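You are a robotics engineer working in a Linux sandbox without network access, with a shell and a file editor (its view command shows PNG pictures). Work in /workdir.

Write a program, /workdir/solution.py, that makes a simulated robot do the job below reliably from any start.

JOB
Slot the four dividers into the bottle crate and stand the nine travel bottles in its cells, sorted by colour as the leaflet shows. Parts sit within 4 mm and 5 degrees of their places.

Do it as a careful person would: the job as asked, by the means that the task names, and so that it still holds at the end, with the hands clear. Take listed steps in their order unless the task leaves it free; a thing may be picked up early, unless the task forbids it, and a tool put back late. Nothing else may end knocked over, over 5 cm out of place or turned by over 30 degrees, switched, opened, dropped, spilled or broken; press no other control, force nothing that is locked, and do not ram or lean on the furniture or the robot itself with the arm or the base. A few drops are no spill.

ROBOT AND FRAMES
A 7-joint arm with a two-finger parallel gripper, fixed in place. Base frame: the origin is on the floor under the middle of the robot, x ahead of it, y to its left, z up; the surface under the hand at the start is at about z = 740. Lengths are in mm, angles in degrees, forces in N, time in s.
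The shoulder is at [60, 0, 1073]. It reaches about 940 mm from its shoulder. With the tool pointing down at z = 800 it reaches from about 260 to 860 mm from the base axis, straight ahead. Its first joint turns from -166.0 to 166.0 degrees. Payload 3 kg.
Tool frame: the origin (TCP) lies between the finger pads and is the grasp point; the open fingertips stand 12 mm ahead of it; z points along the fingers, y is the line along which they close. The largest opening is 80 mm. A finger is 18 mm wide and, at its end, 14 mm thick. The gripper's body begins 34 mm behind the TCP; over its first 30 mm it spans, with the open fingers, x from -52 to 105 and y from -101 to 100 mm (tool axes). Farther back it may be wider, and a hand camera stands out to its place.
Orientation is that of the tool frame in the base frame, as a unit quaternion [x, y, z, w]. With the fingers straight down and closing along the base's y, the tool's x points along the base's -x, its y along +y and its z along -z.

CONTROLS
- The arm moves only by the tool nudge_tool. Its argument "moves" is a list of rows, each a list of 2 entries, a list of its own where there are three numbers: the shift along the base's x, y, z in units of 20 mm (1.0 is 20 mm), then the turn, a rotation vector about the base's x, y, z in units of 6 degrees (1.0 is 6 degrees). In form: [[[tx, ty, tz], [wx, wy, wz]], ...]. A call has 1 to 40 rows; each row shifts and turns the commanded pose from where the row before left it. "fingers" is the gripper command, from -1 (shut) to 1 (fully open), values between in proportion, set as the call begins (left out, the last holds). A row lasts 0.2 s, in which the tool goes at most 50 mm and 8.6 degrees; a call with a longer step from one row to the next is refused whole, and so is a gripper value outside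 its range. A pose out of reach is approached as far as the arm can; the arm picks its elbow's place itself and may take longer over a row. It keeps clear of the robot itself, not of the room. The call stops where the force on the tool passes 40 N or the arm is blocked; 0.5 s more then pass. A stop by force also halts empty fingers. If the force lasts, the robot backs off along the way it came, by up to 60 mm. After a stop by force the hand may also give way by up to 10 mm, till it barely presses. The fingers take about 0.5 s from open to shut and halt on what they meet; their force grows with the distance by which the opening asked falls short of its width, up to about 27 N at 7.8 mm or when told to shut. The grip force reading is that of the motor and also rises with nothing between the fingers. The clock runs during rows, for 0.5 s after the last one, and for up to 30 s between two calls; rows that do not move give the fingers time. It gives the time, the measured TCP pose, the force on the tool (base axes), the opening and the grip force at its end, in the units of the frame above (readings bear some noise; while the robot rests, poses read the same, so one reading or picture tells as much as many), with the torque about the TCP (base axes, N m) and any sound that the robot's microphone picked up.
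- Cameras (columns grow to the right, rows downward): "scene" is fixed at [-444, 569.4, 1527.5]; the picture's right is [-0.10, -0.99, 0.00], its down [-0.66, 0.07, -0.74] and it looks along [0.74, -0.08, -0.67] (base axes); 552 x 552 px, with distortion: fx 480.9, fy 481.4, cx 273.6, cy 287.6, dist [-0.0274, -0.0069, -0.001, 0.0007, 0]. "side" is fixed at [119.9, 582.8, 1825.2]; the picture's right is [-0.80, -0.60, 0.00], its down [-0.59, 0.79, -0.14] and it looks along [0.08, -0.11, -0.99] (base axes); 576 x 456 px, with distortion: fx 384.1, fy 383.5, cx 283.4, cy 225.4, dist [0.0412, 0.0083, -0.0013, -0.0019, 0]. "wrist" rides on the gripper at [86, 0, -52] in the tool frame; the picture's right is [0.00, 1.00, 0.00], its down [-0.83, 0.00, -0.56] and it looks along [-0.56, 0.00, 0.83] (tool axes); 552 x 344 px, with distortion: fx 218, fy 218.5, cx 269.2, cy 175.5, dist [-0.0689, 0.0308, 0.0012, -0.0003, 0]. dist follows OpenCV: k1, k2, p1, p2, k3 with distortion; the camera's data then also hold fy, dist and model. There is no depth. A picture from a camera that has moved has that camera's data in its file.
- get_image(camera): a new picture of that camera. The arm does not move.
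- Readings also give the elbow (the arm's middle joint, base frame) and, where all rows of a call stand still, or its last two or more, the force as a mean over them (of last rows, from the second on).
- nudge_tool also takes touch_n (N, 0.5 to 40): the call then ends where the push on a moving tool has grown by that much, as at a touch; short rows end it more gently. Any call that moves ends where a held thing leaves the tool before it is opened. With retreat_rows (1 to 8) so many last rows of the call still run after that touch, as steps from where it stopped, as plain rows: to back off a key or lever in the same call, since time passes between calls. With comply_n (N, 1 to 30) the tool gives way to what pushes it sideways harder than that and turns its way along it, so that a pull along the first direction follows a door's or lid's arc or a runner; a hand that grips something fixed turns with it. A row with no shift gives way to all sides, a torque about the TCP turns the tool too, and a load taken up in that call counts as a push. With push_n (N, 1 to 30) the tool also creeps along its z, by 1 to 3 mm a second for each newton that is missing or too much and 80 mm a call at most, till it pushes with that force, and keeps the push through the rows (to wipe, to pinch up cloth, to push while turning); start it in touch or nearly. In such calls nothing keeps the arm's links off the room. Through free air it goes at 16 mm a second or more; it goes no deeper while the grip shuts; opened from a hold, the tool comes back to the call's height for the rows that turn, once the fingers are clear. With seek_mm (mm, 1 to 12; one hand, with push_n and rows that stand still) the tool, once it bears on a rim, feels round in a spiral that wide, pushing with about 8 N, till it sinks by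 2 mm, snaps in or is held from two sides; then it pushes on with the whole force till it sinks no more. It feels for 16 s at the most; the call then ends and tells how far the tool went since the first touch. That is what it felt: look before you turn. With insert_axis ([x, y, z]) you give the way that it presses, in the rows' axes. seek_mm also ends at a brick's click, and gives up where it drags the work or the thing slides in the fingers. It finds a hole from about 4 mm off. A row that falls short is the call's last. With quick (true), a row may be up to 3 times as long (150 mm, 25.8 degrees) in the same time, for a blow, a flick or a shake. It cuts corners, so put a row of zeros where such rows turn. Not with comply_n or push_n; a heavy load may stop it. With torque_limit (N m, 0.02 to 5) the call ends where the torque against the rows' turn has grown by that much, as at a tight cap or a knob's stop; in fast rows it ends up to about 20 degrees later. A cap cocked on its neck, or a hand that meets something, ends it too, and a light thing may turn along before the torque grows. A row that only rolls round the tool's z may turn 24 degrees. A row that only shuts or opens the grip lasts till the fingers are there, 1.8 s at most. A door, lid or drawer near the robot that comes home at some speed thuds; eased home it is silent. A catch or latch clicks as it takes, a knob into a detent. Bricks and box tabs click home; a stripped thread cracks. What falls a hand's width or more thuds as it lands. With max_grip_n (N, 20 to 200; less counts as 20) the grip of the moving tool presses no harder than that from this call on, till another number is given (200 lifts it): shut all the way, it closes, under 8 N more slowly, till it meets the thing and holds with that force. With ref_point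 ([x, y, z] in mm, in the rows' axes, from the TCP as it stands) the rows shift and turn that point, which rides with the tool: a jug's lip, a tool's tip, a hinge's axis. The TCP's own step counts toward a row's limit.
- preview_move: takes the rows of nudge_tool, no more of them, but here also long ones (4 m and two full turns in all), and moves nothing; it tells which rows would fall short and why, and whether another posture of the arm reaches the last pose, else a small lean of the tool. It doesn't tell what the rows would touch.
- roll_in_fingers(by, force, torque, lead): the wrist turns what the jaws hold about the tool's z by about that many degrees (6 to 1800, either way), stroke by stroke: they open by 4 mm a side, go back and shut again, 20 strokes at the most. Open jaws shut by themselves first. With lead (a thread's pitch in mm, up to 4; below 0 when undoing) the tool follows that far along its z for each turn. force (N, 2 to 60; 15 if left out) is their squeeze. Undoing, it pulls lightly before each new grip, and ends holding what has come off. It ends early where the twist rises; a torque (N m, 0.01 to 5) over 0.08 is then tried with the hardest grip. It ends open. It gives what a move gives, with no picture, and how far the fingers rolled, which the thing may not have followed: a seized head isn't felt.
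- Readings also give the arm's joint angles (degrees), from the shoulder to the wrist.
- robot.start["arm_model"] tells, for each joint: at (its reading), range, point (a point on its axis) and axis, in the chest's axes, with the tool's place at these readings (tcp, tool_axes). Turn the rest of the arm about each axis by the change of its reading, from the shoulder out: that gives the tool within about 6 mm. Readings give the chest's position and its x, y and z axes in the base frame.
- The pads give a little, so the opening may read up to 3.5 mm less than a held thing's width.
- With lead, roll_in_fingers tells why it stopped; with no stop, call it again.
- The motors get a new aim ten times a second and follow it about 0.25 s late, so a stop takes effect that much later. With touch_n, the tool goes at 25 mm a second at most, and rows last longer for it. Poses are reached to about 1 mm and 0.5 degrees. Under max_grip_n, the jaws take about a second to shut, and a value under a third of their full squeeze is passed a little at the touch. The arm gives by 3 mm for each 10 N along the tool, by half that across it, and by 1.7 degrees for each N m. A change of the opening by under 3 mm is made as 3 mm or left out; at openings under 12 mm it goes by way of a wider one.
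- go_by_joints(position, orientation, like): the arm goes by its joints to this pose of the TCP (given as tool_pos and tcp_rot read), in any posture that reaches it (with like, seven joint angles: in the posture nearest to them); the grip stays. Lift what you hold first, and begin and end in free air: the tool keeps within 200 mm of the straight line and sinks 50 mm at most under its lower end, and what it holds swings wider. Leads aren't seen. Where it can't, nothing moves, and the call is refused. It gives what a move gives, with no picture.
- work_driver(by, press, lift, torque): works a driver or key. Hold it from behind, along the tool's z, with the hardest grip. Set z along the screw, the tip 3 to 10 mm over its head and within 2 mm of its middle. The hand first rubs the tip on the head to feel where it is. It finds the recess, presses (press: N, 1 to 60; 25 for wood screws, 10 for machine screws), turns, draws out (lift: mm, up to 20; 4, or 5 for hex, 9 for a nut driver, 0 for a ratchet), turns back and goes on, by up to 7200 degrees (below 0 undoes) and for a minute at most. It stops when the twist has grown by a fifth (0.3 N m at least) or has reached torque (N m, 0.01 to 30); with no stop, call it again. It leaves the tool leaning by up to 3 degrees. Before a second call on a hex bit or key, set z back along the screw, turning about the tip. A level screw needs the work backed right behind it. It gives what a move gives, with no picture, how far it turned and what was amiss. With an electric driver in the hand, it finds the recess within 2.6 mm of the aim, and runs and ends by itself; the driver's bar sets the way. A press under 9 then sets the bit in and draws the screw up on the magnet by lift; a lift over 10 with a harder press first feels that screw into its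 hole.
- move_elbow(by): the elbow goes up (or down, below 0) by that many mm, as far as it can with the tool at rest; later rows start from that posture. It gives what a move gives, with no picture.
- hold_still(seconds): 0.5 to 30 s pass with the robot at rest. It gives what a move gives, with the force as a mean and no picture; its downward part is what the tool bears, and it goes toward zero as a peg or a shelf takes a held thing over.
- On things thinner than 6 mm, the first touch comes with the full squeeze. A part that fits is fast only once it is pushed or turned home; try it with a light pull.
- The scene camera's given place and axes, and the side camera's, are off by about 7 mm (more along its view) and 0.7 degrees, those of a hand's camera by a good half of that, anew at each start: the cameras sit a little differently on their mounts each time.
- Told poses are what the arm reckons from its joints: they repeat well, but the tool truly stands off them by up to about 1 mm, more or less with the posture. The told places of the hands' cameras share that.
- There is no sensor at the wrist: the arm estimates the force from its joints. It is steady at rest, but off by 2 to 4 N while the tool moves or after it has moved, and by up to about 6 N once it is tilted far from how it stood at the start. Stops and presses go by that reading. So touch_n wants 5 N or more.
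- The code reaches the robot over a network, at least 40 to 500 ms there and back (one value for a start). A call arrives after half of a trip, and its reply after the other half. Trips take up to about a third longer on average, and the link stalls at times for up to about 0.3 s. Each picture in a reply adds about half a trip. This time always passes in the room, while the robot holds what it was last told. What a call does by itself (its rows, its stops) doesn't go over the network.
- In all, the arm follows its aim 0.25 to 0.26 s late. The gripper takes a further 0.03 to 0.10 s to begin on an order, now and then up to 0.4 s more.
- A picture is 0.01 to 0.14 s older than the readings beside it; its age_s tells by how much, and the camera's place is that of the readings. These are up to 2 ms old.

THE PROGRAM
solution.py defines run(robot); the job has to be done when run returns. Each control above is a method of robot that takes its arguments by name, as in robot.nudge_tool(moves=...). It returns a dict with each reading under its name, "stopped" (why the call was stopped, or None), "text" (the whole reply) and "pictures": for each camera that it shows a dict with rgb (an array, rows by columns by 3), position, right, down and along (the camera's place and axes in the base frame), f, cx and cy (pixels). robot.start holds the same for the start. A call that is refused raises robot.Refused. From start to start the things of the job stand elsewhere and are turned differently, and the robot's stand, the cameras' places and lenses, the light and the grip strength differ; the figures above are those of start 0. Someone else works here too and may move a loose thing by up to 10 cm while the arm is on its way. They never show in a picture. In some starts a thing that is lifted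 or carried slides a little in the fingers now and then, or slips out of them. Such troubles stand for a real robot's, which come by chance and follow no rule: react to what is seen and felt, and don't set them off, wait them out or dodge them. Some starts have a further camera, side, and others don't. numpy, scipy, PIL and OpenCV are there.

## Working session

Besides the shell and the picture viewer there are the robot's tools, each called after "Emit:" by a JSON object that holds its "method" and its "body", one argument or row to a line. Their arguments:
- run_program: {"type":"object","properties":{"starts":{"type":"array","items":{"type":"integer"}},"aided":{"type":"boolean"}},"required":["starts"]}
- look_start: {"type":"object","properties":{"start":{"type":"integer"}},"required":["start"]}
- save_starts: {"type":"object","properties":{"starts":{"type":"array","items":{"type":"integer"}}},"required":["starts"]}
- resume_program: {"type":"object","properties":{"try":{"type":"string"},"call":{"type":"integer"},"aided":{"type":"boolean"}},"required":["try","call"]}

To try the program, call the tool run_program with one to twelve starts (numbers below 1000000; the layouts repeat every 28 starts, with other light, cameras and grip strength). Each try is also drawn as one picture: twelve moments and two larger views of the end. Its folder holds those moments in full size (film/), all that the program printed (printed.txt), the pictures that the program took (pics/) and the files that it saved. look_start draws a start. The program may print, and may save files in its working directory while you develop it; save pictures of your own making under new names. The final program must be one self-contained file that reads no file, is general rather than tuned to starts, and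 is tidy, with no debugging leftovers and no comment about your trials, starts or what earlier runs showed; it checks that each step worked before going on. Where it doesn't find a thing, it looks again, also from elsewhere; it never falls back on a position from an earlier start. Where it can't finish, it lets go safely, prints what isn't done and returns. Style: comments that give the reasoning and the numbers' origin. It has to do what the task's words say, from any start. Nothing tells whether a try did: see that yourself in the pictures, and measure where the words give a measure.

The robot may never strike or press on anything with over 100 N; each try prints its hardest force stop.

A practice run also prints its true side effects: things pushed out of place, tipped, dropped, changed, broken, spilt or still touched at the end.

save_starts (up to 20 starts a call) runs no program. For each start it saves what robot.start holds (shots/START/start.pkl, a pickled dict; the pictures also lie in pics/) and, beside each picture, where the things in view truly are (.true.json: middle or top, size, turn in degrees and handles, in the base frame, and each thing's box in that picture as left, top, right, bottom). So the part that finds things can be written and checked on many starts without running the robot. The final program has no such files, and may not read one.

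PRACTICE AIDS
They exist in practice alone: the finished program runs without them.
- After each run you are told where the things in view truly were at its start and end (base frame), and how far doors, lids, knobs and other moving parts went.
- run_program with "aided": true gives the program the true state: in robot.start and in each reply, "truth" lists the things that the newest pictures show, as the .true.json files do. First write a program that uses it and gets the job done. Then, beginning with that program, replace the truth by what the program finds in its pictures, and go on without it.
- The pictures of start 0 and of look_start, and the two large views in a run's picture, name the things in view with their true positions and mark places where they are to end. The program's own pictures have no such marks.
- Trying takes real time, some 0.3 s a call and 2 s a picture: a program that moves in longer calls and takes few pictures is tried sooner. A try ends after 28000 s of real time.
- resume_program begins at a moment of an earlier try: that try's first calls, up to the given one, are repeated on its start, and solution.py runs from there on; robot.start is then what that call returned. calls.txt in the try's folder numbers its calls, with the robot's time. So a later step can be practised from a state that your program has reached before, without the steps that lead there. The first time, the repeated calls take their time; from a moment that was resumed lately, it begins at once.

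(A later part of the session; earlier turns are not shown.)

```bash
cd /workdir && cat src/50_arm.py src/60_plan.py
```

```text
# ---------------------------------------------------------------------------- the arm

class Kinematics:
    """The arm's joints as the robot describes them, to plan for reach and for room round the links."""

    WRIST_BACK = 207.0      # from the TCP back along the tool to the level of the wrist's joints
    LINK_RADIUS = 65.0
    SLACK = 5.0             # degrees and mm that a plan keeps in hand for later corrections
    STRETCHED = 38.0        # the elbow is straight at 27 degrees, where the arm loses control of its reach

    def __init__(self, start):
        model = start["arm_model"]
        chest = pose(start["chest position"], np.transpose(start["chest axes"]))
        self.rest = np.array(model["at"])
        self.points = apply(chest, model["point"])
        self.axes = unit(np.array(model["axis"]) @ chest[:3, :3].T)
        self.tool = chest @ pose(model["tcp"], np.transpose(model["tool_axes"]))
        self.shoulder = self.points[0]
        self.low, self.high = (np.array(model["range"]) + [10, -10]).T
        self.low[3], self.high[3] = self.STRETCHED, self.high[3] + 3

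    def chain(self, joints):
        """The tool's pose, and each joint's point and axis."""
        turns = np.tile(np.eye(4), (len(joints), 1, 1))
        turns[:, :3, :3] = Rotation.from_rotvec(self.axes * (joints - self.rest)[:, None], degrees=True).as_matrix()
        turns[:, :3, 3] = self.points - np.einsum("nij,nj->ni", turns[:, :3, :3], self.points)
        frames = np.array(list(itertools.accumulate(turns, np.matmul)))
        points = np.einsum("nij,nj->ni", frames[:, :3, :3], self.points) + frames[:, :3, 3]
        return frames[-1] @ self.tool, points, np.einsum("nij,nj->ni", frames[:, :3, :3], self.axes)

    def solve(self, target, joints=None, slack=0.0):
        """Joint angles for a tool pose with the elbow up, near the given ones; None if out of reach.

        The joints stay well off their limits, or by `slack` degrees less.
        """
        back = target[:3, 3] - self.WRIST_BACK * target[:3, 2] - self.shoulder
        if np.linalg.norm(back) > 820:   # upper arm, forearm and wrist in one line
            return None
        if joints is None:
            azimuth, middle = heading(back), (self.low[6] + self.high[6]) / 2
            roll = middle + wrap(azimuth + 90 - heading(target[:3, 1]) - middle)
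            joints = np.array([azimuth, 20, 0, 100, 0, 60, roll])     # the tool points down at half reach
        scale = np.array([1, 1, 1, 4, 4, 4])    # a degree at the wrist is 4 mm at the TCP
        upright_elbow = np.diag([0, 0, 0.01, 0, 0, 0, 0])
        for _ in range(25):
            tool, points, axes = self.chain(joints)
            error = scale * step_between(tool, target)
            if np.linalg.norm(error) < 0.3:
                return joints
            rates = scale * np.c_[np.radians(np.cross(axes, tool[:3, 3] - points)), axes]
            damped = rates @ rates.T + 0.1 * np.eye(7) + upright_elbow
            step = np.linalg.solve(damped, rates @ error - upright_elbow @ joints)
            joints = np.clip(joints + step / max(1, np.abs(step).max() / 25), self.low - slack, self.high + slack)
        return None

    def arc(self, start, end):
        """The tool's poses as the joints turn evenly from one set of angles to another."""
        return [self.chain(joints)[0] for joints in np.linspace(start, end, int(np.abs(end - start).max() / 8) + 2)]

    def links(self, joints):
        """Centres of balls that hold the forearm and the wrist."""
        _, points, axes = self.chain(joints)
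        return np.vstack([np.linspace(points[3], points[4], 6), points[5] + np.outer((-50, 50), axes[5])])

    def strain(self, point):
        """How far a point lies off the ring round the shoulder in which the tool can be turned every way."""
        return max(0.0, abs(np.linalg.norm((point - self.shoulder)[:2]) - 550) - 170)

    def drawn_in(self, frame, height, radius):
        """The pose raised to a height, its wrist no farther from the shoulder than `radius`."""
        out = (frame[:3, 3] - self.WRIST_BACK * frame[:3, 2] - self.shoulder)[:2]
        wanted = np.clip(np.linalg.norm(out), 300, radius)
        return shift(*(wanted * unit(out) - out), height - frame[2, 3]) @ frame


class Arm:
    """Moves the tool and keeps the last readings."""

    ROW_SHIFT, ROW_TURN, ROWS = 45.0, 8.0, 40    # within a call's limits
    TOUCH = 8.0                                  # twice the error of the force reading

    def __init__(self, robot):
        self.robot, self.model = robot, Kinematics(robot.start)
        self.holding = False
        self.bumped = False      # whether the held part has met anything since it was gripped
        self.take(robot.start)
        self.aim = self.tool     # rows count from the commanded pose, which no reply tells

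    def take(self, reply):
        self.tool = pose(reply["tool_pos"], Rotation.from_quat(reply["tcp_rot"]).as_matrix())
        self.joints = np.array(reply["joint angles"])
        self.opening, self.force = reply["finger_gap"], np.array(reply["wrist_force"])
        self.stopped = reply["stopped"]

    def finish(self, reply, target):
        """Tells whether the tool has got to the target."""
        self.take(reply)
        distance, angle = gap_between(self.tool, target)
        arrived = not self.stopped and distance < 4 and angle < 2      # four times the arm's usual error
        self.aim = target if arrived else self.tool
        self.bumped = self.bumped or not arrived
        if self.holding and self.opening < 1:
            self.holding = False
            raise Trouble("the part slipped out of the fingers")
        return arrived

    def attempt(self, *targets, pace=1.0, **options):
        """Go in straight lines through the targets; tells whether the tool got there."""
        rows, last = [], self.aim
        for target in targets:
            step = step_between(last, target)
            distance, angle = gap_between(last, target)
            count = int(max(distance / self.ROW_SHIFT, angle / self.ROW_TURN) / pace) + 1
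            rows += [[(step[:3] / count / 20).tolist(), (step[3:] / count / 6).tolist()]] * count
            last = target
        for first in range(0, len(rows), self.ROWS):
            reply = self.robot.nudge_tool(moves=rows[first:first + self.ROWS], **options)
            if reply["stopped"]:
                break
        return self.finish(reply, last)

    def move(self, *targets, **options):
        if not self.attempt(*targets, **options):
            raise Trouble(self.stopped or "the arm fell short")

    def feel(self, *targets):
        """Go slowly and stop at a touch; tells whether the tool got there."""
        return self.attempt(*targets, touch_n=self.TOUCH)

    def settle(self, target):
        """Come to a pose always from the same side, so that the joints' friction leaves the same error."""
        sideways = unit(np.cross(Z, target[:3, 3]))
        self.move(stepped(target, np.r_[3 * sideways + 8 * Z, -1.5 * Z]), target, pace=0.2)

    def travel(self, target):
        """Swing round to a pose in free air. Going by joints keeps the elbow up and the wrist unwound."""
        goal = self.model.solve(target, slack=self.model.SLACK)
        if goal is None:
            raise Trouble("a pose is out of reach")
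        legs = int(abs(goal[0] - self.joints[0] + goal[2] - self.joints[2]) / 50) + 1   # a long arc is refused
        for joints in np.linspace(self.joints, goal, legs + 1)[1:]:
            frame = target if np.allclose(joints, goal) else self.model.chain(joints)[0]
            quaternion = Rotation.from_matrix(frame[:3, :3]).as_quat()
            try:
                reply = self.robot.go_by_joints(position=frame[:3, 3].tolist(), orientation=quaternion.tolist(),
                                                like=joints.tolist())
            except self.robot.Refused:
                self.move(*self.model.arc(self.joints, joints)[1:-1], frame)
                continue
            if not self.finish(reply, frame):
                raise Trouble(self.stopped or "the arm fell short")

    def set_fingers(self, opening):
        self.holding = False
        fingers = float(np.clip(2 * opening / Hand.WIDEST - 1, -1, 1))
        self.take(self.robot.nudge_tool(moves=[[[0, 0, 0], [0, 0, 0]]] * 3, fingers=fingers))

    def grip(self):
        self.set_fingers(0)
        self.holding, self.bumped = self.opening > 1, False


# ---------------------------------------------------------------------------- planning a move

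CARRY = 320.0        # the TCP's height over the table on the way: a held bottle then clears standing ones by 50 mm
FAR = 760.0          # how far from the shoulder the wrist can be at that height
BACK_OFF = 60.0      # the fingers come and go along their own axis for this far
STEEPEST = 52.0      # a tool that leans more brings the arm's wrist down to the table
TUMBLE = 180.0       # a bottle that slips and topples over comes to lie within this distance, as a rule
RELEASE = 6.0        # by this much the fingers open wider than a part to let it go
DEPTH = 22.0         # a part reaches this far past the TCP: 12 mm short of the housing, and safe if it slides

# Costs only rank the choices: about 1 for each thing that makes a move a little less sure.
# The tool's pose in a part's frame as the fingers close (`frame`) and once they hold it (`held`).
Grip = namedtuple("Grip", "cost frame held width")
# The pose in which a part is let go, `drop` mm over where it comes to rest; `place` if that is one of PLACES.
Goal = namedtuple("Goal", "cost frame drop place", defaults=(1.5, None))
Move = namedtuple("Move", "cost part grip opening goal")


@functools.lru_cache(maxsize=None)
def divider_grips(kind):
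    """Grips on the upper edge, best where the camera just sees the near end, 79 mm from the TCP.

    The others serve where a divider stands at the end of the arm's reach: off its middle, with
    the tool leaning along it or even a little across it.
    """
    divider, grips = Divider(np.eye(4), kind), []
    alongs, leans = (0, 25, -25, 45, -45, 65, -65), (0, 10, -10, 20, -20)
    for side, along, lean, depth in lattice((0, 180), alongs, leans, (DEPTH, 10)):
        x = max(0.0, divider.half - 79) + along
        spot = turn(Z, side) @ shift(x=-x, z=-depth)
        held = spot @ turn(Y, 180 + lean)
        if abs(x) < divider.half - 15 and Hand(held, 20).distance(divider.skin).min() > 5:
            cost = abs(along) / 15 + abs(lean) / 5 + (DEPTH - depth) / 4
            grips += [Grip(cost + abs(skew), spot @ turn(X, skew) @ turn(Y, 180 + lean), held, Divider.THICKNESS)
                      for skew in (0, 3, -3, 6, -6, 9, -9, 12, -12, 15, -15)]
    return grips


def plain_grip(kind, like):
    """The best grip on a divider that has the camera on the same side as the given grip."""
    best = [grip for grip in divider_grips(kind) if grip.cost == 0]
    return min(best, key=lambda grip: gap_between(grip.held, like.held)[1])


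@functools.lru_cache(maxsize=None)
def corner_grips(kind):
    """Grips on an upper corner, which may be all of a fallen divider that stands clear of the crate."""
    half, grips = Divider.LENGTHS[kind] / 2, []
    for side, end, lean, depth, skew in lattice((0, 180), both(1), (0, 20, 40), (14, 7), range(-30, 31, 5)):
        spot, aslant = turn(Z, side) @ shift(x=end * (half - 12), z=-depth), turn(Y, 180 + end * lean)
        cost = (14 - depth) / 3 + abs(skew) / 5
        grips.append(Grip(cost, spot @ turn(X, skew) @ aslant, spot @ aslant, Divider.THICKNESS))
    return grips


@functools.lru_cache(maxsize=None)
def edge_grips(kind):
    """Grips across the 70 mm of a divider that lies too flat for a finger to get behind it.

    They end with the fingertips 2 mm over the lower of its edges; the rest of the way is felt.
    """
    half, grips = Divider.LENGTHS[kind] / 2, []
    alongs, skews, leans = np.linspace(-1, 1, 9), range(-15, 16, 5), (0, 8, -8, 16, -16)
    for side, roll, along, skew, lean in lattice((90, -90), (0, 180), alongs, skews, leans):
        spot = shift(along * (half - 9), 0, -Divider.HEIGHT / 2) @ turn(X, side + skew) @ turn(Y, lean) @ turn(Z, roll)
        frame = spot @ shift(z=Divider.HEIGHT / 2 * abs(np.sin(np.radians(skew))) - 15.5)
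        grips.append(Grip(2 * abs(along) + abs(skew) / 8 + abs(lean) / 8, frame, frame, Divider.HEIGHT))
    return grips


@functools.lru_cache(maxsize=None)
def bottle_grips():
    """Grips across either side, from over the cap to square on, in which the housing clears the bottle.

    No finger fits between two bottles in the crate, but one does in the gap that four of them leave at
    their corners. So there are grips across the corners too, which friction keeps from turning.
    """
    bottle, grips = Bottle(np.eye(4), None), []
    leans = (0, 15, -15, 30, -30, 45, -45, 60, -60, 75, -75, 90, -90, 110, -110, 130, -130)
    square = lattice((0, 90, 180, 270), leans, (12, DEPTH, 32, 45, 66, 95, 110), (0, 5, 9))
    # The cells' diagonal runs at 33.5 degrees to their long side.
    diagonal = lattice(np.add.outer((90, 270), both(33.5)).ravel(), (0, 8, -8, 16, -16), (12, DEPTH), [0])
    for roll, lean, depth, back in np.vstack([square, diagonal]):
        frame = shift(z=Bottle.HALF - depth) @ turn(Z, roll) @ turn(Y, 180 + lean) @ shift(z=-back)
        width = np.ptp(bottle.parts[0].corners @ frame[:3, 1])
        # The pads should lie well on the bottle, best on its flat sides, and its weight should not twist it in them.
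        lever = abs(np.sin(np.radians(lean)) * (Bottle.HALF - depth))
        cost = (depth < DEPTH) + (back / 6) ** 2 + lever / 50 + (roll % 180 > 0) / 4 + 1.5 * (roll % 90 > 0)
        if Hand(frame, width + 8).distance(bottle.skin).min() > 3:
            grips.append(Grip(cost, frame, frame, width))
    return grips


def grips_for(part):
    """All grips on a part. A fallen bottle may also be taken askew: it turns square in the closing fingers."""
    if isinstance(part, Divider):
        return divider_grips(part.kind) + ([] if part.stands else edge_grips(part.kind))
    if part.stands:
        return bottle_grips()
    square = [grip for grip in bottle_grips() if np.abs(grip.frame[:2, 1]).max() > 0.99]
    return [grip._replace(cost=grip.cost + abs(twist) / 12, frame=turn(Z, twist) @ grip.frame)
            for twist in (0, 6, -6, 12, -12, 24, -24) for grip in square]


def presses_for(part):
    """Grips of no width: the shut fingers press on top of a part, to drag it; best near its middle."""
    skin, spine, presses = part.skin, apply(part.frame, part.SPINE), []
    for spot in spine:
        top = skin[np.linalg.norm((skin - spot)[:, :2], axis=1) < 16, 2].max()
        for yaw, lean in lattice(heading(spine[1] - spine[0]) + np.arange(0, 360, 30), (0, 20, -20)):
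            frame = inverse(part.frame) @ pointing_down((*spot[:2], top), yaw, lean) @ shift(z=-15)
            presses.append(Grip(np.linalg.norm(spot - spine[0]) / 30, frame, frame, 0.0))
< truncated lines 275-413 >
...rm(spots - near[:2], axis=1) / 200
        costs = np.where(room > 45, costs - np.minimum(room, 120) / 30 - np.minimum(inset, berth) / 70, np.inf)
        chosen = []
        while len(chosen) < count and np.isfinite(costs.min()):
            best = costs.argmin()
            chosen.append((costs[best], *spots[best], heading(out[best])))
            costs[np.linalg.norm(spots - spots[best], axis=1) < 55] = np.inf
        return chosen

    def standing_goals(self, part, spots):
        height = self.table.height + part.STANDING + 1.5
        return [Goal(cost, upright(x, y, height, azimuth + yaw))
                for cost, x, y, azimuth in spots for yaw in range(0, 360, 45)]

    def lying_goals(self, spots):
        """Poses on a side or an edge, best with the cap toward the robot, where a leaning tool can take it."""
        goals = []
        for (cost, x, y, azimuth), yaw, roll in itertools.product(spots, range(-120, 121, 30), range(0, 360, 90)):
            height = self.table.height + (Bottle.THICKNESS if roll % 180 else Bottle.WIDTH) / 2 + 1.5
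            frame = upright(x, y, height, azimuth + yaw) @ turn(Y, -90) @ turn(Z, roll)
            ends = apply(frame, lattice([0], [0], both(Bottle.HALF)))
            if self.table.inset(ends).min() > 25 and self.gaps(Bottle(frame, None))[:-1].min() > 6:
                goals.append(Goal(cost + abs(yaw) / 90, frame))
        return goals

    def cap_goals(self):
        """Poses for a divider flat on the cap of a standing bottle, best one with room round it."""
        goals, high = [], [thing for thing in self.things if not thing.GROUND]
        for bottle in (thing for thing in high if isinstance(thing, Bottle) and thing.stands):
            room = min(thing.distance(bottle.position) for thing in high if thing is not bottle)
            goals += [Goal(-min(room, 150) / 40, Divider.flat_on(bottle.position + (Bottle.HALF + 1.5) * Z, yaw, side))
                      for yaw, side in lattice(range(0, 360, 30), both(1))]
        return goals

    def room_round(self, part):
        """How far the nearest high thing is from a part's middle, seen from above; 120 mm do for the housing."""
        middle = part.skin.mean(0)
        return min(120, *(np.linalg.norm((skin - middle)[:, :2], axis=1).min()
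                          for skin, low in zip(self.skins, self.is_ground) if not low))

    def dragging_goals(self, part):
        """Poses to which a part can slide in a straight line, best with room round them.

        Its ends may stand out over the table's edge, but no point that the fingers may press on.
        """
        goals, spine = [], apply(part.frame, part.SPINE)
        inset = min(20, self.table.inset(spine).min() - 2)
        for distance, direction in lattice((30, 50, 90, 140, 200, 270), range(0, 360, 10)):
            step = distance * turn(Z, direction)[:3, 0]
            moved, on_table = part.at(shift(*step) @ part.frame), self.table.inset(spine + step).min() > inset
            if on_table and self.frees(part, [part.frame, moved.frame], self.margin):
                goals.append(Goal(distance / 100 - self.room_round(moved) / 20, moved.frame, 0.0))
        return goals

    def opening_for(self, part, grip):
        """At what cost and how wide the fingers can come down round the part. Wide and with room beside is best."""
        tool = part.frame @ grip.frame
        if not grip.width:
            return (0 if self.admits(part, tool, 0) else np.inf), 0.0
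        if isinstance(part, Bottle):
            span = 2 * np.abs(apply(inverse(tool), part.skin)[:, 1]).max()
        else:   # taken askew, it is off the middle at the fingertips, 12 mm past the TCP
            span = grip.width + 24 * np.tan(np.radians(gap_between(grip.frame, grip.held)[1]))
        for cost, (spare, extra) in enumerate(((18, 4.5), (9, 0))):
            opening = min(span + spare, Hand.WIDEST)
            if self.admits(part, tool, opening, extra):
                return cost, opening
        return np.inf, None

    def plan(self, part, grips, goals, then=None, effort=3000):
        """The best move of the part to one of the goals; None if so many checks find none.

        `then`, if given, tells for a goal whether the job can go on from there.
        """
        steepest = 100 if isinstance(part, Divider) else STEEPEST     # a divider may lie high on a bottle's cap
        grips = [grip for grip in grips if tool_lean(part.frame @ grip.frame) < steepest]
        if not grips or not goals:
            return None
        first = np.array([tool_lean(part.frame @ grip.frame) for grip in grips])
        last = np.degrees(np.arccos(np.clip(-np.array([grip.held[:3, 2] for grip in grips])
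                                            @ np.array([goal.frame[2, :3] for goal in goals]).T, -1, 1)))
        costs = np.add.outer([grip.cost for grip in grips] + (first / 40) ** 2, [goal.cost for goal in goals])
        costs = np.where(last < STEEPEST, costs + (last / 40) ** 2, np.inf)
        openings = {}
        while effort > 0 and np.isfinite(costs.min()):
            i, j = np.unravel_index(costs.argmin(), costs.shape)
            if i not in openings:
                extra, openings[i] = self.opening_for(part, grips[i])
                costs[i] += extra
            elif not self.can_leave(part, grips[i], goals[j]):
                costs[i, j], effort = np.inf, effort - 1
            elif then and not then(goals[j]):
                costs[:, j], effort = np.inf, effort - 100
            else:
                return Move(costs[i, j], part, grips[i], openings[i], goals[j])
        return None


class Planner:
    """Chooses the next move."""

    def __init__(self, model, world):
        self.model, self.world = model, world
        self.failures = []          # the part's position and the grip in each move that failed, to try another next
        self.parked = set()         # bottles that were stood on a free spot

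    def room(self, *but, tight=False):
        return Room(self.model, self.world.table, self.world.things(*but), tight)

    def grips_on(self, part, grips=None):
        failed = Counter(frame.tobytes() for position, frame in self.failures
                         if np.linalg.norm(position - part.position) < 20)
        return [grip._replace(cost=grip.cost + 4 * failed[grip.frame.tobytes()]) for grip in grips or grips_for(part)]

    def place_goals(self, place):
        """A part may go in either way round. If the fingers cannot follow it all the way, it slides down the rest."""
        frame = self.world.crate.place(*place)
        return [Goal(drop / 8, shift(z=drop) @ frame @ turn(Z, yaw), drop, place)
                for drop in (0.5, 4, 8, 12, 16, 22, 28, 34, 39) for yaw in (0, 180)]

    def plan_aside(self, bottle, ignored=()):
        """Stand a bottle on a free spot or, if the tool cannot lean that far for it, lay it down better."""
        room, grips = self.room(bottle, *ignored), self.grips_on(bottle)
        for berth in (TUMBLE, 0):
            spots = (self.room() if bottle.stands else self.room(bottle)).free_spots(bottle.position, berth)
            standing = room.standing_goals(bottle, spots)
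            move = room.plan(bottle, grips, standing) or room.plan(
                bottle, grips, room.lying_goals(spots),
                then=lambda goal: room.plan(bottle.at(goal.frame), bottle_grips(), standing, effort=200))
            if move:
                return move
        return None

    def plan_onto_cap(self, divider, place, ignored=()):
        """Lay a fallen divider on a bottle's cap, where the hand has room to take it by its faces."""
        room, goals = self.room(divider, *ignored), self.place_goals(place)[:2]
        plain = [grip for grip in divider_grips(divider.kind) if grip.cost <= 3]
        return room.plan(divider, self.grips_on(divider), room.cap_goals(), effort=10000,
                         then=lambda goal: room.plan(divider.at(goal.frame), plain, goals))

    def plan_by_corner(self, divider, ignored=()):
        """Take a fallen divider by a corner, to stand it on a free spot and grip it anew there."""
        room, spots = self.room(divider, *ignored), self.room(divider).free_spots(divider.position)
        grips = self.grips_on(divider, corner_grips(divider.kind))
        return room.plan(divider, grips, room.standing_goals(divider, spots))

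    def plan_topple(self, divider):
        """Take a divider that leans upside down by its lower edge, and let it go aslant on a free spot to fall flat."""
        room, flip = self.room(divider), Divider.FLIP
        grips = [grip._replace(frame=flip @ grip.frame, held=flip @ grip.held) for grip in divider_grips(divider.kind)]
        goals = [Goal(cost, upright(x, y, room.table.height + 3, azimuth + yaw) @ turn(X, 140))
                 for cost, x, y, azimuth in room.free_spots(divider.position) for yaw in range(0, 360, 45)]
        return room.plan(divider, grips, goals)

    def can_span(self, divider, *ignored):
        """Whether the hand can get at a fallen divider's edges."""
        room = self.room(divider, *ignored)
        tools = (divider.frame @ grip.frame for grip in edge_grips(divider.kind) if grip.cost < 3)
        return any(tool_lean(tool) < STEEPEST and room.admits(divider, tool, Hand.WIDEST) for tool in tools)

    def plan_room(self, divider, within):
        """Stand the bottle nearest to a fallen divider on a free spot: it is out of the way, and its cap is free."""
        gaps = {part: divider.distance(part.skin).min() for part in self.world.loose if isinstance(part, Bottle)}
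        bottles = [part for part in sorted(gaps, key=gaps.get) if gaps[part] < within and part not in self.parked]
        return next(filter(None, map(self.plan_aside, bottles)), None)

    def plan_drag(self, part, will_do):
        """Drag a fallen part to a pose of which `will_do`, given a copy of it there, approves.

        The fingers press only over the bare table: a board or the crate would go with them.
        """
        room = self.room(part)
        presses = [press for press in presses_for(part) if self.world.is_bare((part.frame @ press.frame)[:3, 3])]
        if not presses or abs(tilt_of(part.frame) - 90) > 50:
            return None
        return room.plan(part, presses, room.dragging_goals(part), then=lambda goal: will_do(part.at(goal.frame)))

    def detours(self, part, place):
        """Plans, some of them None, that bring a part within the hand's reach; the least disturbing come first."""
        loose, placed = ([bottle for bottle in group if isinstance(bottle, Bottle)]
                         for group in (self.world.loose, self.world.placed.values()))
        if isinstance(part, Bottle):
            yield self.plan_past(part, place, loose)
            yield self.plan_drag(part, lambda moved: self.plan_aside(moved, [part]))
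            yield placed and self.plan_past(part, place, loose + placed)
        else:
            yield tilt_of(part.frame) > 120 and self.plan_topple(part)
            yield self.can_span(part) and self.plan_room(part, np.inf)
            yield self.plan_past(part, place, loose)
            yield self.plan_drag(part, lambda moved: self.can_span(moved, part))
            yield self.plan_room(part, 110)
            room_round = self.room(part).room_round
            yield self.plan_drag(part, lambda moved: room_round(moved) > room_round(part) + 5)

    def plan_toward(self, part, place, ignored=()):
        """A move that takes the part to the place, or else is a step on the way there."""
        move = None
        if place[0] == part.kind and (part.stands or isinstance(part, Divider)):
            move = self.room(part, *ignored).plan(part, self.grips_on(part), self.place_goals(place))
        if move or part in self.parked:
            return move
        if isinstance(part, Bottle):
            move = self.plan_aside(part, ignored)
        else:
            move = self.plan_onto_cap(part, place, ignored) or self.plan_by_corner(part, ignored)
        return move and move._replace(cost=move.cost + 100)

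    def plan_past(self, part, place, movable):
        """A move that takes away one of the movable bottles that are in the part's way."""
        movable = [bottle for bottle in movable if bottle is not part]
        move = movable and self.plan_toward(part, place, movable)
        for bottle in movable if move else ():
            if not self.room(part, *(other for other in movable if other is not bottle)).allows(move):
                aside = self.plan_aside(bottle)
                if aside:
                    return aside
        return None

    def choose(self, place):
        """The next move toward filling the place; None if there is none."""
        world = self.world
        bottles = [part for part in world.loose if isinstance(part, Bottle)]
        wanted = [part for part in world.loose if part.kind == place[0]]
        standing, fallen = ([part for part in wanted if part.stands == stands] for stands in (True, False))
        # The housing reaches 101 mm to the sides, so a bottle that lies as near to the crate, or stands
        # amiss in it, is best fetched before the crate fills.
        urgent = [bottle for bottle in bottles if not bottle.stands and world.crate.distance(bottle.skin).min() < 110]
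        urgent += [bottle for bottle in bottles if bottle.stands and world.in_crate(bottle)]
        # Else a fallen part is easier to get at once the others are gone, but on the crate it is in their way.
        urgent += [part for part in fallen if isinstance(part, Divider) and world.crate.distance(part.skin).min() < 5]
        for parts in (urgent, standing, fallen):
            moves = list(filter(None, (self.plan_toward(part, place) for part in parts)))
            if moves:
                # Parts at the ends of the reach allow few grips, so they go first, while the crate has room for any.
                return min(moves, key=lambda move: move.cost - self.model.strain(move.part.position) / 40)
            for moves in itertools.zip_longest(*(self.detours(part, place) for part in parts)):
                if any(moves):
                    return next(filter(None, moves))
        return None

    def goal_for_held(self, place):
        """Where the held part can go, as it now lies in the fingers: the place, if any, or else a free spot."""
        part, room = self.world.held, self.room(tight=True)
        goals = self.place_goals(place) if place and place[0] == part.kind else []
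        spots = room.free_spots(part.position)
        goals += room.standing_goals(part, spots) + (room.lying_goals(spots) if isinstance(part, Bottle) else [])
        grips = [self.world.grip] + ([plain_grip(part.kind, self.world.grip)] if isinstance(part, Divider) else [])
        return next((goal for goal in goals if all(room.can_leave(part, grip, goal) for grip in grips)), None)
```

```bash
cd /workdir && cat src/70_world.py src/75_scout.py
```

```text
# ---------------------------------------------------------------------------- keeping track of things

class World:
    """Where everything is, as last seen."""

    def __init__(self):
        self.lens = Lens()
        self.table = self.crate = self.leaflet = None
        self.boards, self.racks = [], []
        self.loose = []                 # parts that are neither in their places nor in the hand
        self.placed = {}                # parts by their entries in PLACES
        self.held = self.grip = None    # the part in the hand, and the grip on it as last seen
        self.doubts = Counter()         # how often a glance did not find a thing where it should be

    def things(self, *but):
        everything = [self.crate, self.leaflet, *self.boards, *self.racks, *self.loose, *self.placed.values()]
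        return [thing for thing in everything if thing and thing not in but]

    def screens(self, *but):
        """The things that can hide others."""
        return [thing for thing in self.things(*but) if not thing.GROUND]

    def undone(self):
        return [place for place in PLACES if place not in self.placed]

    def missing(self):
        """How many parts of each kind are not accounted for."""
        counts = Counter(kind for kind, _ in PLACES)
        counts.subtract(part.kind for part in [*self.loose, *self.placed.values(), self.held] if part)
        return counts

    def remove(self, part):
        self.loose = [other for other in self.loose if other is not part]
        self.placed = {place: other for place, other in self.placed.items() if other is not part}

    def in_crate(self, part):
        x, y, _ = np.abs(apply(inverse(self.crate.frame), part.position))
        return x < Crate.HALF_X and y < Crate.HALF_Y

    def on_board(self, part):
        return any(board.bears(part) for board in self.boards)

    def is_bare(self, point):
        """Whether the table under a point has neither a board nor the crate on it."""
        return all(thing.distance(np.r_[point[:2], thing.position[2] + 1]) > 0 for thing in [self.crate, *self.boards])

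    def sits_in(self, part, place):
        """Whether a part is down in that place. Grooves and cells then hold it as nearly as the job asks."""
        off = inverse(self.crate.place(*place)) @ part.frame
        turned = abs(wrap(heading(off[:3, 0]), 180))
        return np.linalg.norm(off[:2, 3]) < 8 and abs(off[2, 3]) < 4 and tilt_of(off) < 7 and turned < 15

    def settle(self, part):
        """Note a loose part that sits in a place of its kind, or else set it square on what it stands or lies on.

        Either is known better than a fit can tell.
        """
        for place in self.undone():
            if place[0] == part.kind and self.sits_in(part, place):
                self.remove(part)
                self.placed[place], part.frame = part, self.crate.place(*place)
                return
        floor = self.table.height + (Crate.FLOOR if self.in_crate(part) else Board.HEIGHT * self.on_board(part))
        height, middle, yaw = floor + part.STANDING, part.skin.mean(0), heading(part.frame[:3, 0])
        if tilt_of(part.frame) < (10 if isinstance(part, Divider) else 5) and abs(part.position[2] - height) < 5:
            part.frame = upright(*part.position[:2], height, yaw)
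        elif isinstance(part, Divider) and abs(part.frame[2, 1]) > np.cos(np.radians(5)) and middle[2] < floor + 4.5:
            part.frame = part.flat_on(np.r_[middle[:2], floor], yaw, np.sign(part.frame[2, 1]))

    def put_crate(self, frame):
        """What is in the crate goes with it."""
        self.crate.frame = frame
        for place, part in self.placed.items():
            part.frame = self.crate.place(*place)

    def follow_crate(self, views):
        """Refit the crate; tells whether it is seen about where it was.

        A wide search can take a wall's inner edge for its outer one, so it has to beat a narrow one.
        """
        fits = []
        for reaches in ((3, 2, 2), (8, 5, 3, 2, 2)):
            crate = self.crate.at(self.crate.frame)
            fits.append((fit(crate, views, self.screens(self.crate), NUDGED, reaches), crate.frame))
        share, frame = max(fits, key=itemgetter(0))
        if share >= 0.5:
            self.put_crate(frame)
        return share >= 0.5

    def find_fixtures(self, views):
        """The table, the crate, the boards and the leaflet; tells whether the first two were found."""
        self.table = self.table or find_table(views)
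        if not self.table:
            return False
        low, high, height = self.table.low - 40, self.table.high + 40, self.table.height
        if not (self.crate and self.follow_crate(views)):
            crate = find_crate(views, Plan(low, high, 4.0), height)
            if not crate or fit(crate, views, (), SLIDING if self.crate else (30, 30, 5, 0.001, 0.001, 20)) < 0.25:
                return False
            if self.crate:
                facing = crate.frame[:3, 0] @ self.crate.frame[:3, 0] > 0
                self.put_crate(crate.frame @ turn(Z, 0 if facing else 180))
                self.follow_crate(views)
            else:
                self.crate = crate
        self.boards = find_boards(views, Plan(low, high, 6.0), height) or self.boards
        self.leaflet = find_leaflet(views, Plan(low, high, 6.0), height) or self.leaflet
        for thing in self.boards + [self.leaflet] * bool(self.leaflet):
            fit(thing, views, [self.crate], SLIDING)
        return True

    def confirm(self, part, views):
        """Refit a part in several views; tells whether it is there."""
        screens, inside = self.screens(part), part.stands and self.in_crate(part)
        if inside:
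            freedom = IN_PLACE
        elif isinstance(part, Divider):
            freedom = IN_RACK if part.stands else NEARBY
        else:
            freedom = UPRIGHT if tilt_of(part.frame) < 3 else NEARBY
        share = fit(part, views, screens, freedom, (6, 4, 3, 2))
        if isinstance(part, Bottle):
            if inside:      # little more than its cap is seen
                return share * bottle_evidence(part, views, screens)["cap"] > 0.35
            return is_borne(part, self.table, screens) and bottle_quality(part, share, views, screens) > 0.35
        if not part.stands:
            return share * plate_quality(part, views, screens) > 0.25
        # One that is caught halfway down its grooves still has its ends right, which is up to half of its edges.
        return share * divider_quality(part, views, screens) > 0.12 and (share > 0.55 or not inside)

    def review(self, views):
        """Strike off the placed parts that are not seen in their places, unless a fallen part lies over them.

        Bottles hide the dividers, but prove them.
        """
        bottles = {place: part for place, part in self.placed.items() if isinstance(part, Bottle)}
        for place, part in list((bottles or self.placed).items()):
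            covered = any(other.distance(part.skin).min() < 10 for other in self.loose if not other.stands)
            if not (covered or self.confirm(part, views) and self.sits_in(part, place)):
                self.remove(part)
            part.frame = self.crate.place(*place)

    def measure(self, place, views):
        """Where in its cell a placed bottle stands; as the crate is fitted in the same views, their errors cancel."""
        twin = self.placed[place].at(self.crate.place(*place))
        share = fit(twin, views, self.screens(self.placed[place]), SEATED, (6, 4, 3, 2))
        return twin.frame if share > 0.5 else self.crate.place(*place)

    def search_grooves(self, views):
        """A divider that slips over its place may fall right into it."""
        for place in self.undone():
            if place[0] in DIVIDERS and self.missing()[place[0]]:
                divider = Divider(self.crate.place(*place), place[0])
                if self.confirm(divider, views) and self.sits_in(divider, place):
                    self.placed[place] = divider.at(self.crate.place(*place))

    def search_cells(self, views):
        """A bottle that has got into a cell shows little but its cap; what is missing helps to tell its colour."""
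        for place in self.undone():
            colours = [colour for colour in COLOURS if self.missing()[colour]]
            bottle = place[0] in COLOURS and colours and Bottle(self.crate.place(*place), None)
            if bottle and all(part.distance(bottle.position) > 0 for part in self.loose):
                seen = bottle_evidence(bottle, views, self.screens())
                bottle = Bottle(bottle.frame, max(colours, key=seen.get))
                if seen["cap"] > 0.5 and self.confirm(bottle, views) and self.sits_in(bottle, place):
                    self.loose.append(bottle)

    def find_parts(self, views):
        """Drop the parts that are no longer where they were, and search for all that are missing."""
        dividers = [thing for thing in self.things() if isinstance(thing, Divider) and thing.stands]
        for view in views:
            view.set_apart(self.crate)
            view.keep_to_table(self.table, self.leaflet, dividers)
        self.loose = [part for part in self.loose if self.confirm(part, views)]
        if any(self.missing()[kind] for kind in COLOURS):
            self.loose += find_standing_bottles(views, self.table, self.missing(), self.screens())
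        # The dividers have a board to themselves, so the one with fewer bottles comes first.
        bottles = [part for part in self.loose if isinstance(part, Bottle)]
        for board in sorted(self.boards, key=lambda board: sum(map(board.bears, bottles))):
            if any(self.missing()[kind] for kind in DIVIDERS):
                self.loose += find_dividers(views, board, self.missing(), self.screens())
        self.search_grooves(views)
        for group in [(colour,) for colour in COLOURS] + [DIVIDERS]:
            kinds = [kind for kind in self.missing().elements() if kind in group]
            if kinds:
                self.loose += find_fallen_parts(views, self.table, kinds, self.screens())
        if self.placed:
            self.search_cells(views)
        for part in self.loose:
            self.settle(part)
        self.review(views)

    def doubt(self, thing, name):
        """A doubt that surveys have twice found groundless is not raised again."""
        self.doubts[thing] += 1
        if self.doubts[thing] <= 2:
            raise Trouble(f"{name} is no longer where it was")

    def watch(self, view):
        """Raise Trouble if the picture shows bare ground where a bottle or the crate should be."""
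        view.set_apart(self.crate)
        for bottle in self.loose:
            if isinstance(bottle, Bottle):
                seen = bottle_evidence(bottle, [view], self.screens())
                if seen["cap"] < -0.1 and seen[bottle.colour] < 0.05 or seen[bottle.colour] < -0.3:
                    self.doubt(bottle, f"a {bottle.name}")
        shares = poll([view], self.crate.rim, ["table", "wood"], self.screens(self.crate))
        if shares["table"].sum() > max(4, 0.4 * shares["wood"].sum()):
            self.doubt(self.crate, "the crate")


# ---------------------------------------------------------------------------- getting about and looking

class Scout:
    """Takes the hand about at carrying height, and takes the pictures."""

    RINGS = ((350, 15), (520, 22), (680, 15))    # for a survey: the TCP's distance from the shoulder, and its lean
    SWEEP, WIDEST = 22.0, 100.0                  # degrees between its pictures, and from straight ahead at most

    def __init__(self, arm, world, planner):
        self.arm, self.world, self.planner = arm, world, planner
        self.way_out = []           # poses through which the hand gets back to carrying height
        self.azimuths = None
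        self.calibrated = self.oriented = False

    def free_radius(self):
        """How far out the hand can swing round. Only the leaflet is high enough to be in a held part's way."""
        if not (self.world.held and self.world.leaflet):
            return FAR
        skin = self.world.leaflet.skin
        high = skin[skin[:, 2] > self.world.table.height + CARRY - 2 * Bottle.HALF - 30]
        return np.clip(np.linalg.norm(high[:, :2] - self.arm.model.shoulder[:2], axis=1).min() - 110, 350, FAR)

    def rise(self):
        """Get back to carrying height the way the hand came."""
        way, self.way_out = self.way_out, []
        height = (self.world.table.height if self.world.table else NOMINAL_TABLE) + CARRY
        last = way[-1] if way else self.arm.aim
        way.append(self.arm.model.drawn_in(last, max(height, last[2, 3]), self.free_radius()))
        if max(gap_between(self.arm.aim, way[-1])) > 2 and not self.arm.attempt(*way):
            self.arm.move(way[-1])

    def go_over(self, frame):
        """Go to a pose at carrying height."""
        self.rise()
        gate = self.arm.model.drawn_in(frame, frame[2, 3], self.free_radius())
        self.arm.travel(gate)
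        if gap_between(gate, frame)[0] > 1:
            self.arm.move(frame)

    def look(self, masked=True):
        """A picture; unless `masked`, the held part is not hidden from the fits."""
        picture, held = self.arm.robot.get_image(camera="wrist")["pictures"]["wrist"], self.world.held
        riders = [Hand(self.arm.tool, self.arm.opening, whole=False)]
        if held:
            held.frame = self.arm.tool @ inverse(self.world.grip.held)
            riders += [held.at(held.frame)] * masked
        return View(picture, self.world.lens, riders)

    def look_at_held(self):
        """Measure how the part lies in the fingers.

        Its height and tilt there are known better from the grip than a picture tells, so it is only
        taken to have slid or swung where that fits clearly better.
        """
        view, part, tool = self.look(masked=False), self.world.held, self.arm.tool
        screens, best = self.world.screens(), part.at(part.frame)
        best_score = fit(best, [view], screens, GRIPPED[type(part)], (8, 5, 3, 2), about=tool)
        slips = lattice((0, 8, -8, 16, -16), [0], (0, 8, 16, 24, -8), [0], (0, 8, -8), [0])    # a fit bridges 4 mm
        if isinstance(part, Bottle) and not self.arm.bumped:     # its weight alone only draws it down
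            slips = slips[(slips[:, 2] >= 0) & (slips[:, 4] == 0)]
        for slip in sorted(slips, key=np.linalg.norm):
            if best_score > 0.82 - 0.005 * np.linalg.norm(slip):
                break
            guess = part.at(tool @ step_pose(slip) @ inverse(tool) @ part.frame)
            share = fit(guess, [view], screens, SLID[type(part)], (12, 8, 5, 3, 2), about=tool)
            score = share - 0.1 - 0.004 * sum(gap_between(part.frame, guess.frame))
            if score > best_score:
                best, best_score = guess, score
        if best_score < 0.3:
            raise Trouble(f"the {part.name} lies strangely in the fingers")
        part.frame = best.frame
        self.world.grip = self.world.grip._replace(held=inverse(part.frame) @ tool)
        view.riders.append(best)
        return view

    def ring_point(self, azimuth, radius, height):
        out = radius * np.array([np.cos(np.radians(azimuth)), np.sin(np.radians(azimuth))])
        return np.r_[self.arm.model.shoulder[:2] + out, height]

    def look_from(self, azimuth, radius, lean, yaw=0.0):
        self.go_over(pointing_down(self.ring_point(azimuth, radius, NOMINAL_TABLE + CARRY + 10), azimuth + yaw, lean))
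        return self.look()

    def sweep(self):
        """Pictures along the first ring, to either side for as long as the table goes on."""
        start = heading(self.arm.tool[:3, 3] - self.arm.model.shoulder)
        views = {start: self.look_from(start, *self.RINGS[0])}
        for step in (-self.SWEEP, self.SWEEP):
            azimuth = start
            while abs(azimuth + step) < self.WIDEST:
                wedge = lattice(azimuth + step * np.linspace(1, 2.2, 8), range(300, 900, 20), [NOMINAL_TABLE])
                ahead = np.array([self.ring_point(*at) for at in wedge])
                if poll([views[azimuth]], ahead, ["table"])["table"].mean() < 0.06:
                    break
                azimuth += step
                views[azimuth] = self.look_from(azimuth, *self.RINGS[0])
        self.azimuths = sorted(views)
        return list(views.values())

    def look_round(self, yaw):
        """Pictures of the whole table from rings round the robot; with a yaw, from between the usual places.

        A held part stays over the table, by a bottle's length inside its edge.
        """
        views = [] if self.azimuths else self.sweep()
        for radius, lean in self.RINGS[bool(views):]:
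            radius = min(radius, self.free_radius())
            here = heading(self.arm.tool[:3, 3] - self.arm.model.shoulder)
            backward = abs(self.azimuths[0] - here) > abs(self.azimuths[-1] - here)
            for azimuth in self.azimuths[::-1 if backward else 1]:
                spot = self.ring_point(azimuth + yaw / 5, radius, 0)
                if not self.world.held or self.world.table.inset(spot[None])[0] > Bottle.HALF * 2:
                    views.append(self.look_from(azimuth + yaw / 5, radius, lean, yaw))
        return views

    def look_at(self, point, yaw, lean, height):
        """A picture with the point 9 degrees over its middle, clear of the fingers; None if out of reach."""
        frame = pointing_down((0, 0, height), yaw, lean)
        eye, ray = apply(frame, Hand.CAMERA), frame[:3, :3] @ (-0.42, 0, 0.91)
        frame = shift(*(point - eye - ray * (point[2] - eye[2]) / ray[2])) @ frame
        room = self.planner.room()
        way = [frame, room.over(frame)]
        if not (room.reaches(way) and room.clears(Hand(frame, Hand.WIDEST), way, 15)):
            return None
        self.go_over(way[-1])
        self.way_out = way[1:]
        self.arm.move(frame)
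        return self.look()

    def look_at_crate(self, angles, height, nearer=0.0):
        """Pictures of the crate, or of a point `nearer` to the robot, for pairs of the tool's yaw and lean."""
        crate = self.world.crate
        outward = heading(crate.position - self.arm.model.shoulder)
        front = outward + wrap(heading(crate.frame[:3, 1]) - outward, 180)
        top = apply(upright(*crate.position, front), (-nearer, 0, Crate.HEIGHT))
        views = [self.look_at(top, front + yaw, lean, crate.position[2] + height) for yaw, lean in angles]
        return [view for view in views if view]

    def survey(self):
        """Find everything anew; what is not found is looked for from other places as well."""
        world, views = self.world, []
        if not world.held:
            self.rise()
            self.arm.set_fingers(Hand.WIDEST)
        for yaw in (0, -45, 45):
            views += self.look_round(yaw)
            if not world.find_fixtures(views):
                continue
            if not self.calibrated:
                close = self.look_at_crate(((-60, 0), (0, 25), (90, 0), (90, 25), (0, 0)), 210)
                self.calibrated = len(close) > 2 and calibrate(world.lens, world.crate, close, ()) > 0.6
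                world.table.height = world.crate.position[2]
                views += close
                world.find_fixtures(views)
            world.find_parts(views)
            if not self.oriented:   # the rings pass too nearly over a crate close by to show its near side
                side = self.look_at_crate([(0, 0)], 250, Crate.HALF_Y + 20)
                self.oriented = face_label(world.crate, views + side, world.screens(world.crate))
            if self.calibrated and self.oriented and not +world.missing():
                return
        if not (world.crate and self.calibrated and self.oriented):
            raise Trouble("the crate or its label was not found")
```

```bash
cd /workdir && sed -n 108,255p src/60_plan.py
```

```text
    for spot in spine:
        top = skin[np.linalg.norm((skin - spot)[:, :2], axis=1) < 16, 2].max()
        for yaw, lean in lattice(heading(spine[1] - spine[0]) + np.arange(0, 360, 30), (0, 20, -20)):
            frame = inverse(part.frame) @ pointing_down((*spot[:2], top), yaw, lean) @ shift(z=-15)
            presses.append(Grip(np.linalg.norm(spot - spine[0]) / 30, frame, frame, 0.0))
    return presses


def tool_lean(frame):
    return 180 - tilt_of(frame)


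def poses_along(path):
    """Poses close together on straight lines through the given ones."""
    yield path[0]
    for start, end in zip(path, path[1:]):
        distance, angle = gap_between(start, end)
        count = int(max(distance / 20, angle / 10)) + 1
        yield from (stepped(start, step_between(start, end) * (index + 1) / count) for index in range(count))


class Room:
    """What the hand, the arm and a held part have to keep clear of.

    A plan leaves margins that a `tight` room gives away when it is checked after a closer look.
    """

    AMPLE = 25.0

    def __init__(self, model, table, things, tight=False):
        self.model, self.table, self.things = model, table, things
        self.margin, self.slack = (0.5, model.SLACK) if tight else (2.5, 0.0)
        self.skins = [thing.skin for thing in things]
        self.boxes = np.array([(skin.min(0) - self.AMPLE, skin.max(0) + self.AMPLE) for skin in self.skins])
        self.is_ground = np.array([thing.GROUND for thing in things] + [True])

    def gaps(self, body):
        """The body's distance from each thing, up to AMPLE, and last from the table."""
        points = body.skin
        low, high = points.min(0), points.max(0)
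        gaps = np.r_[np.full(len(self.things), self.AMPLE), low[2] - self.table.height]
        for index in np.flatnonzero(np.all((self.boxes[:, 0] < high) & (self.boxes[:, 1] > low), axis=1)):
            skin, (start, end) = self.skins[index], self.boxes[index]
            own = points[np.all((points > start) & (points < end), axis=1)]
            other = skin[np.all((skin > low - self.AMPLE) & (skin < high + self.AMPLE), axis=1)]
            gaps[index] = min(self.things[index].distance(own).min(initial=self.AMPLE),
                              body.distance(other).min(initial=self.AMPLE))
        return gaps

    def clears(self, body, path, least):
        """Whether the body keeps the given distances all along a path."""
        return all(np.all(self.gaps(body.at(frame)) >= least) for frame in poses_along(path))

    def over(self, frame):
        """The pose raised to carrying height. A level tool is turned down, or its housing would reach the leaflet."""
        if tool_lean(frame) > STEEPEST + self.model.SLACK:
            frame = stepped(frame, np.r_[0, 0, 0, (tool_lean(frame) - 35) * unit(np.cross(Z, frame[:3, 2]))])
        return self.model.drawn_in(frame, self.table.height + CARRY, FAR)

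    def beside(self, frame):
        """A pose at carrying height from which the camera sees the sides of what the fingers point at."""
        poses = (self.over(frame @ shift(y=side)) for side in (80, -80))
        return next((aside for aside in poses if self.reaches([aside])), self.over(frame))

    def empty_way(self, tool):
        """The way out from a grip with open fingers; the way in is the same."""
        clear = tool @ shift(z=-BACK_OFF)
        return [tool, clear, self.over(clear)]

    def laden_way(self, tool):
        """The way up with a part, straight up for more than a divider's height; the way down is the same."""
        return [tool, shift(z=90) @ tool, self.over(tool)]

    def reaches(self, way):
        """Whether the arm can come down the way with room for its links."""
        joints = None
        for frame in reversed(way):
            joints = self.model.solve(frame, joints, self.slack)
            if joints is None:
                return False
            balls = self.model.links(joints)
            gaps = [thing.distance(balls).min() for thing in self.things] + [balls[:, 2].min() - self.table.height]
            if min(gaps) < self.model.LINK_RADIUS - self.slack:
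                return False
        return True

    def passes(self, way, opening):
        """Whether the empty hand can come down the way."""
        return self.reaches(way) and self.clears(Hand(way[0], opening), way, self.margin)

    def admits(self, part, tool, opening, extra=0.0):
        """Whether the tool can take the part, or leave it, in these poses; with no opening, press on it."""
        least = np.where(self.is_ground, min(2.0, self.margin), self.margin + extra)
        hand = Hand(tool, opening)
        ways = [self.empty_way(tool), self.laden_way(tool)]
        if np.any(self.gaps(hand) < least) or not all(map(self.reaches, ways)):
            return False
        carried = [frame @ inverse(tool) @ part.frame for frame in ways[1]]
        return all(self.clears(hand, way, least) for way in ways) and (not opening or self.frees(part, carried, least))

    def frees(self, part, path, least):
        """A part may touch things where it rests; it only must not come closer to them along the path."""
        return self.clears(part, path, np.minimum(least, self.gaps(part) - 1.5))

    def can_leave(self, part, grip, goal):
        """Whether a part that is held in this way can be left at the goal."""
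        tool, there = goal.frame @ grip.held, part.at(goal.frame)
        if grip.width:
            free = goal.place and isinstance(part, Divider) or self.gaps(there).min() > -2     # the shapes lack slots
        else:
            free = self.clears(Hand(tool, 0), [part.frame @ grip.frame, tool], self.margin)
        opening = grip.width and grip.width + RELEASE
        return free and tool_lean(tool) < STEEPEST + self.slack and self.admits(there, tool, opening)

    def allows(self, move):
        return (self.admits(move.part, move.part.frame @ move.grip.frame, move.opening)
                and self.can_leave(move.part, move.grip, move.goal))

    def shortcut(self, part, grip, start, end):
        """A low way with a held part between two tool poses, so that it would not fall far; None if there is none."""
        for height in (45, 90):
            ends = [self.model.solve(shift(z=height) @ tool, slack=self.slack) for tool in (start, end)]
            if all(joints is not None for joints in ends):
                way = self.model.arc(*ends)
                if (self.clears(Hand(start, grip.width), way, 12) and self.reaches(way)
                        and self.clears(part, [frame @ inverse(grip.held) for frame in way], 12)):
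                    return way
        return None

    def free_spots(self, near, berth=TUMBLE, count=12):
        """Spots on the bare table with room round them, as (cost, x, y, azimuth).

        The best are in easy reach, near the given point and by `berth` inside the table's edge.
        """
        spots = lattice(*(np.arange(low, high, 20.0) for low, high in zip(self.table.low, self.table.high)))
        room = inset = self.table.inset(spots)
        for thing, skin in zip(self.things, self.skins):
            outline = cv2.convexHull(skin[:, :2].astype(np.float32))
            # A board is no hindrance to the hand, and a fallen divider will need room for all of it.
            extra = 20 if isinstance(thing, Board) else -70 if isinstance(thing, Divider) and not thing.stands else 0
            gap = np.array([-cv2.pointPolygonTest(outline, tuple(spot), True) for spot in spots])
            room = np.minimum(room, np.where(gap > 35, gap + extra, gap))
        out = spots - self.model.shoulder[:2]
        costs = np.abs(np.linalg.norm(out, axis=1) - 550) / 120 + np.linalg.norm(spots - near[:2], axis=1) / 200
        costs = np.where(room > 45, costs - np.minimum(room, 120) / 30 - np.minimum(inset, berth) / 70, np.inf)
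        chosen = []
        while len(chosen) < count and np.isfinite(costs.min()):
            best = costs.argmin()
```

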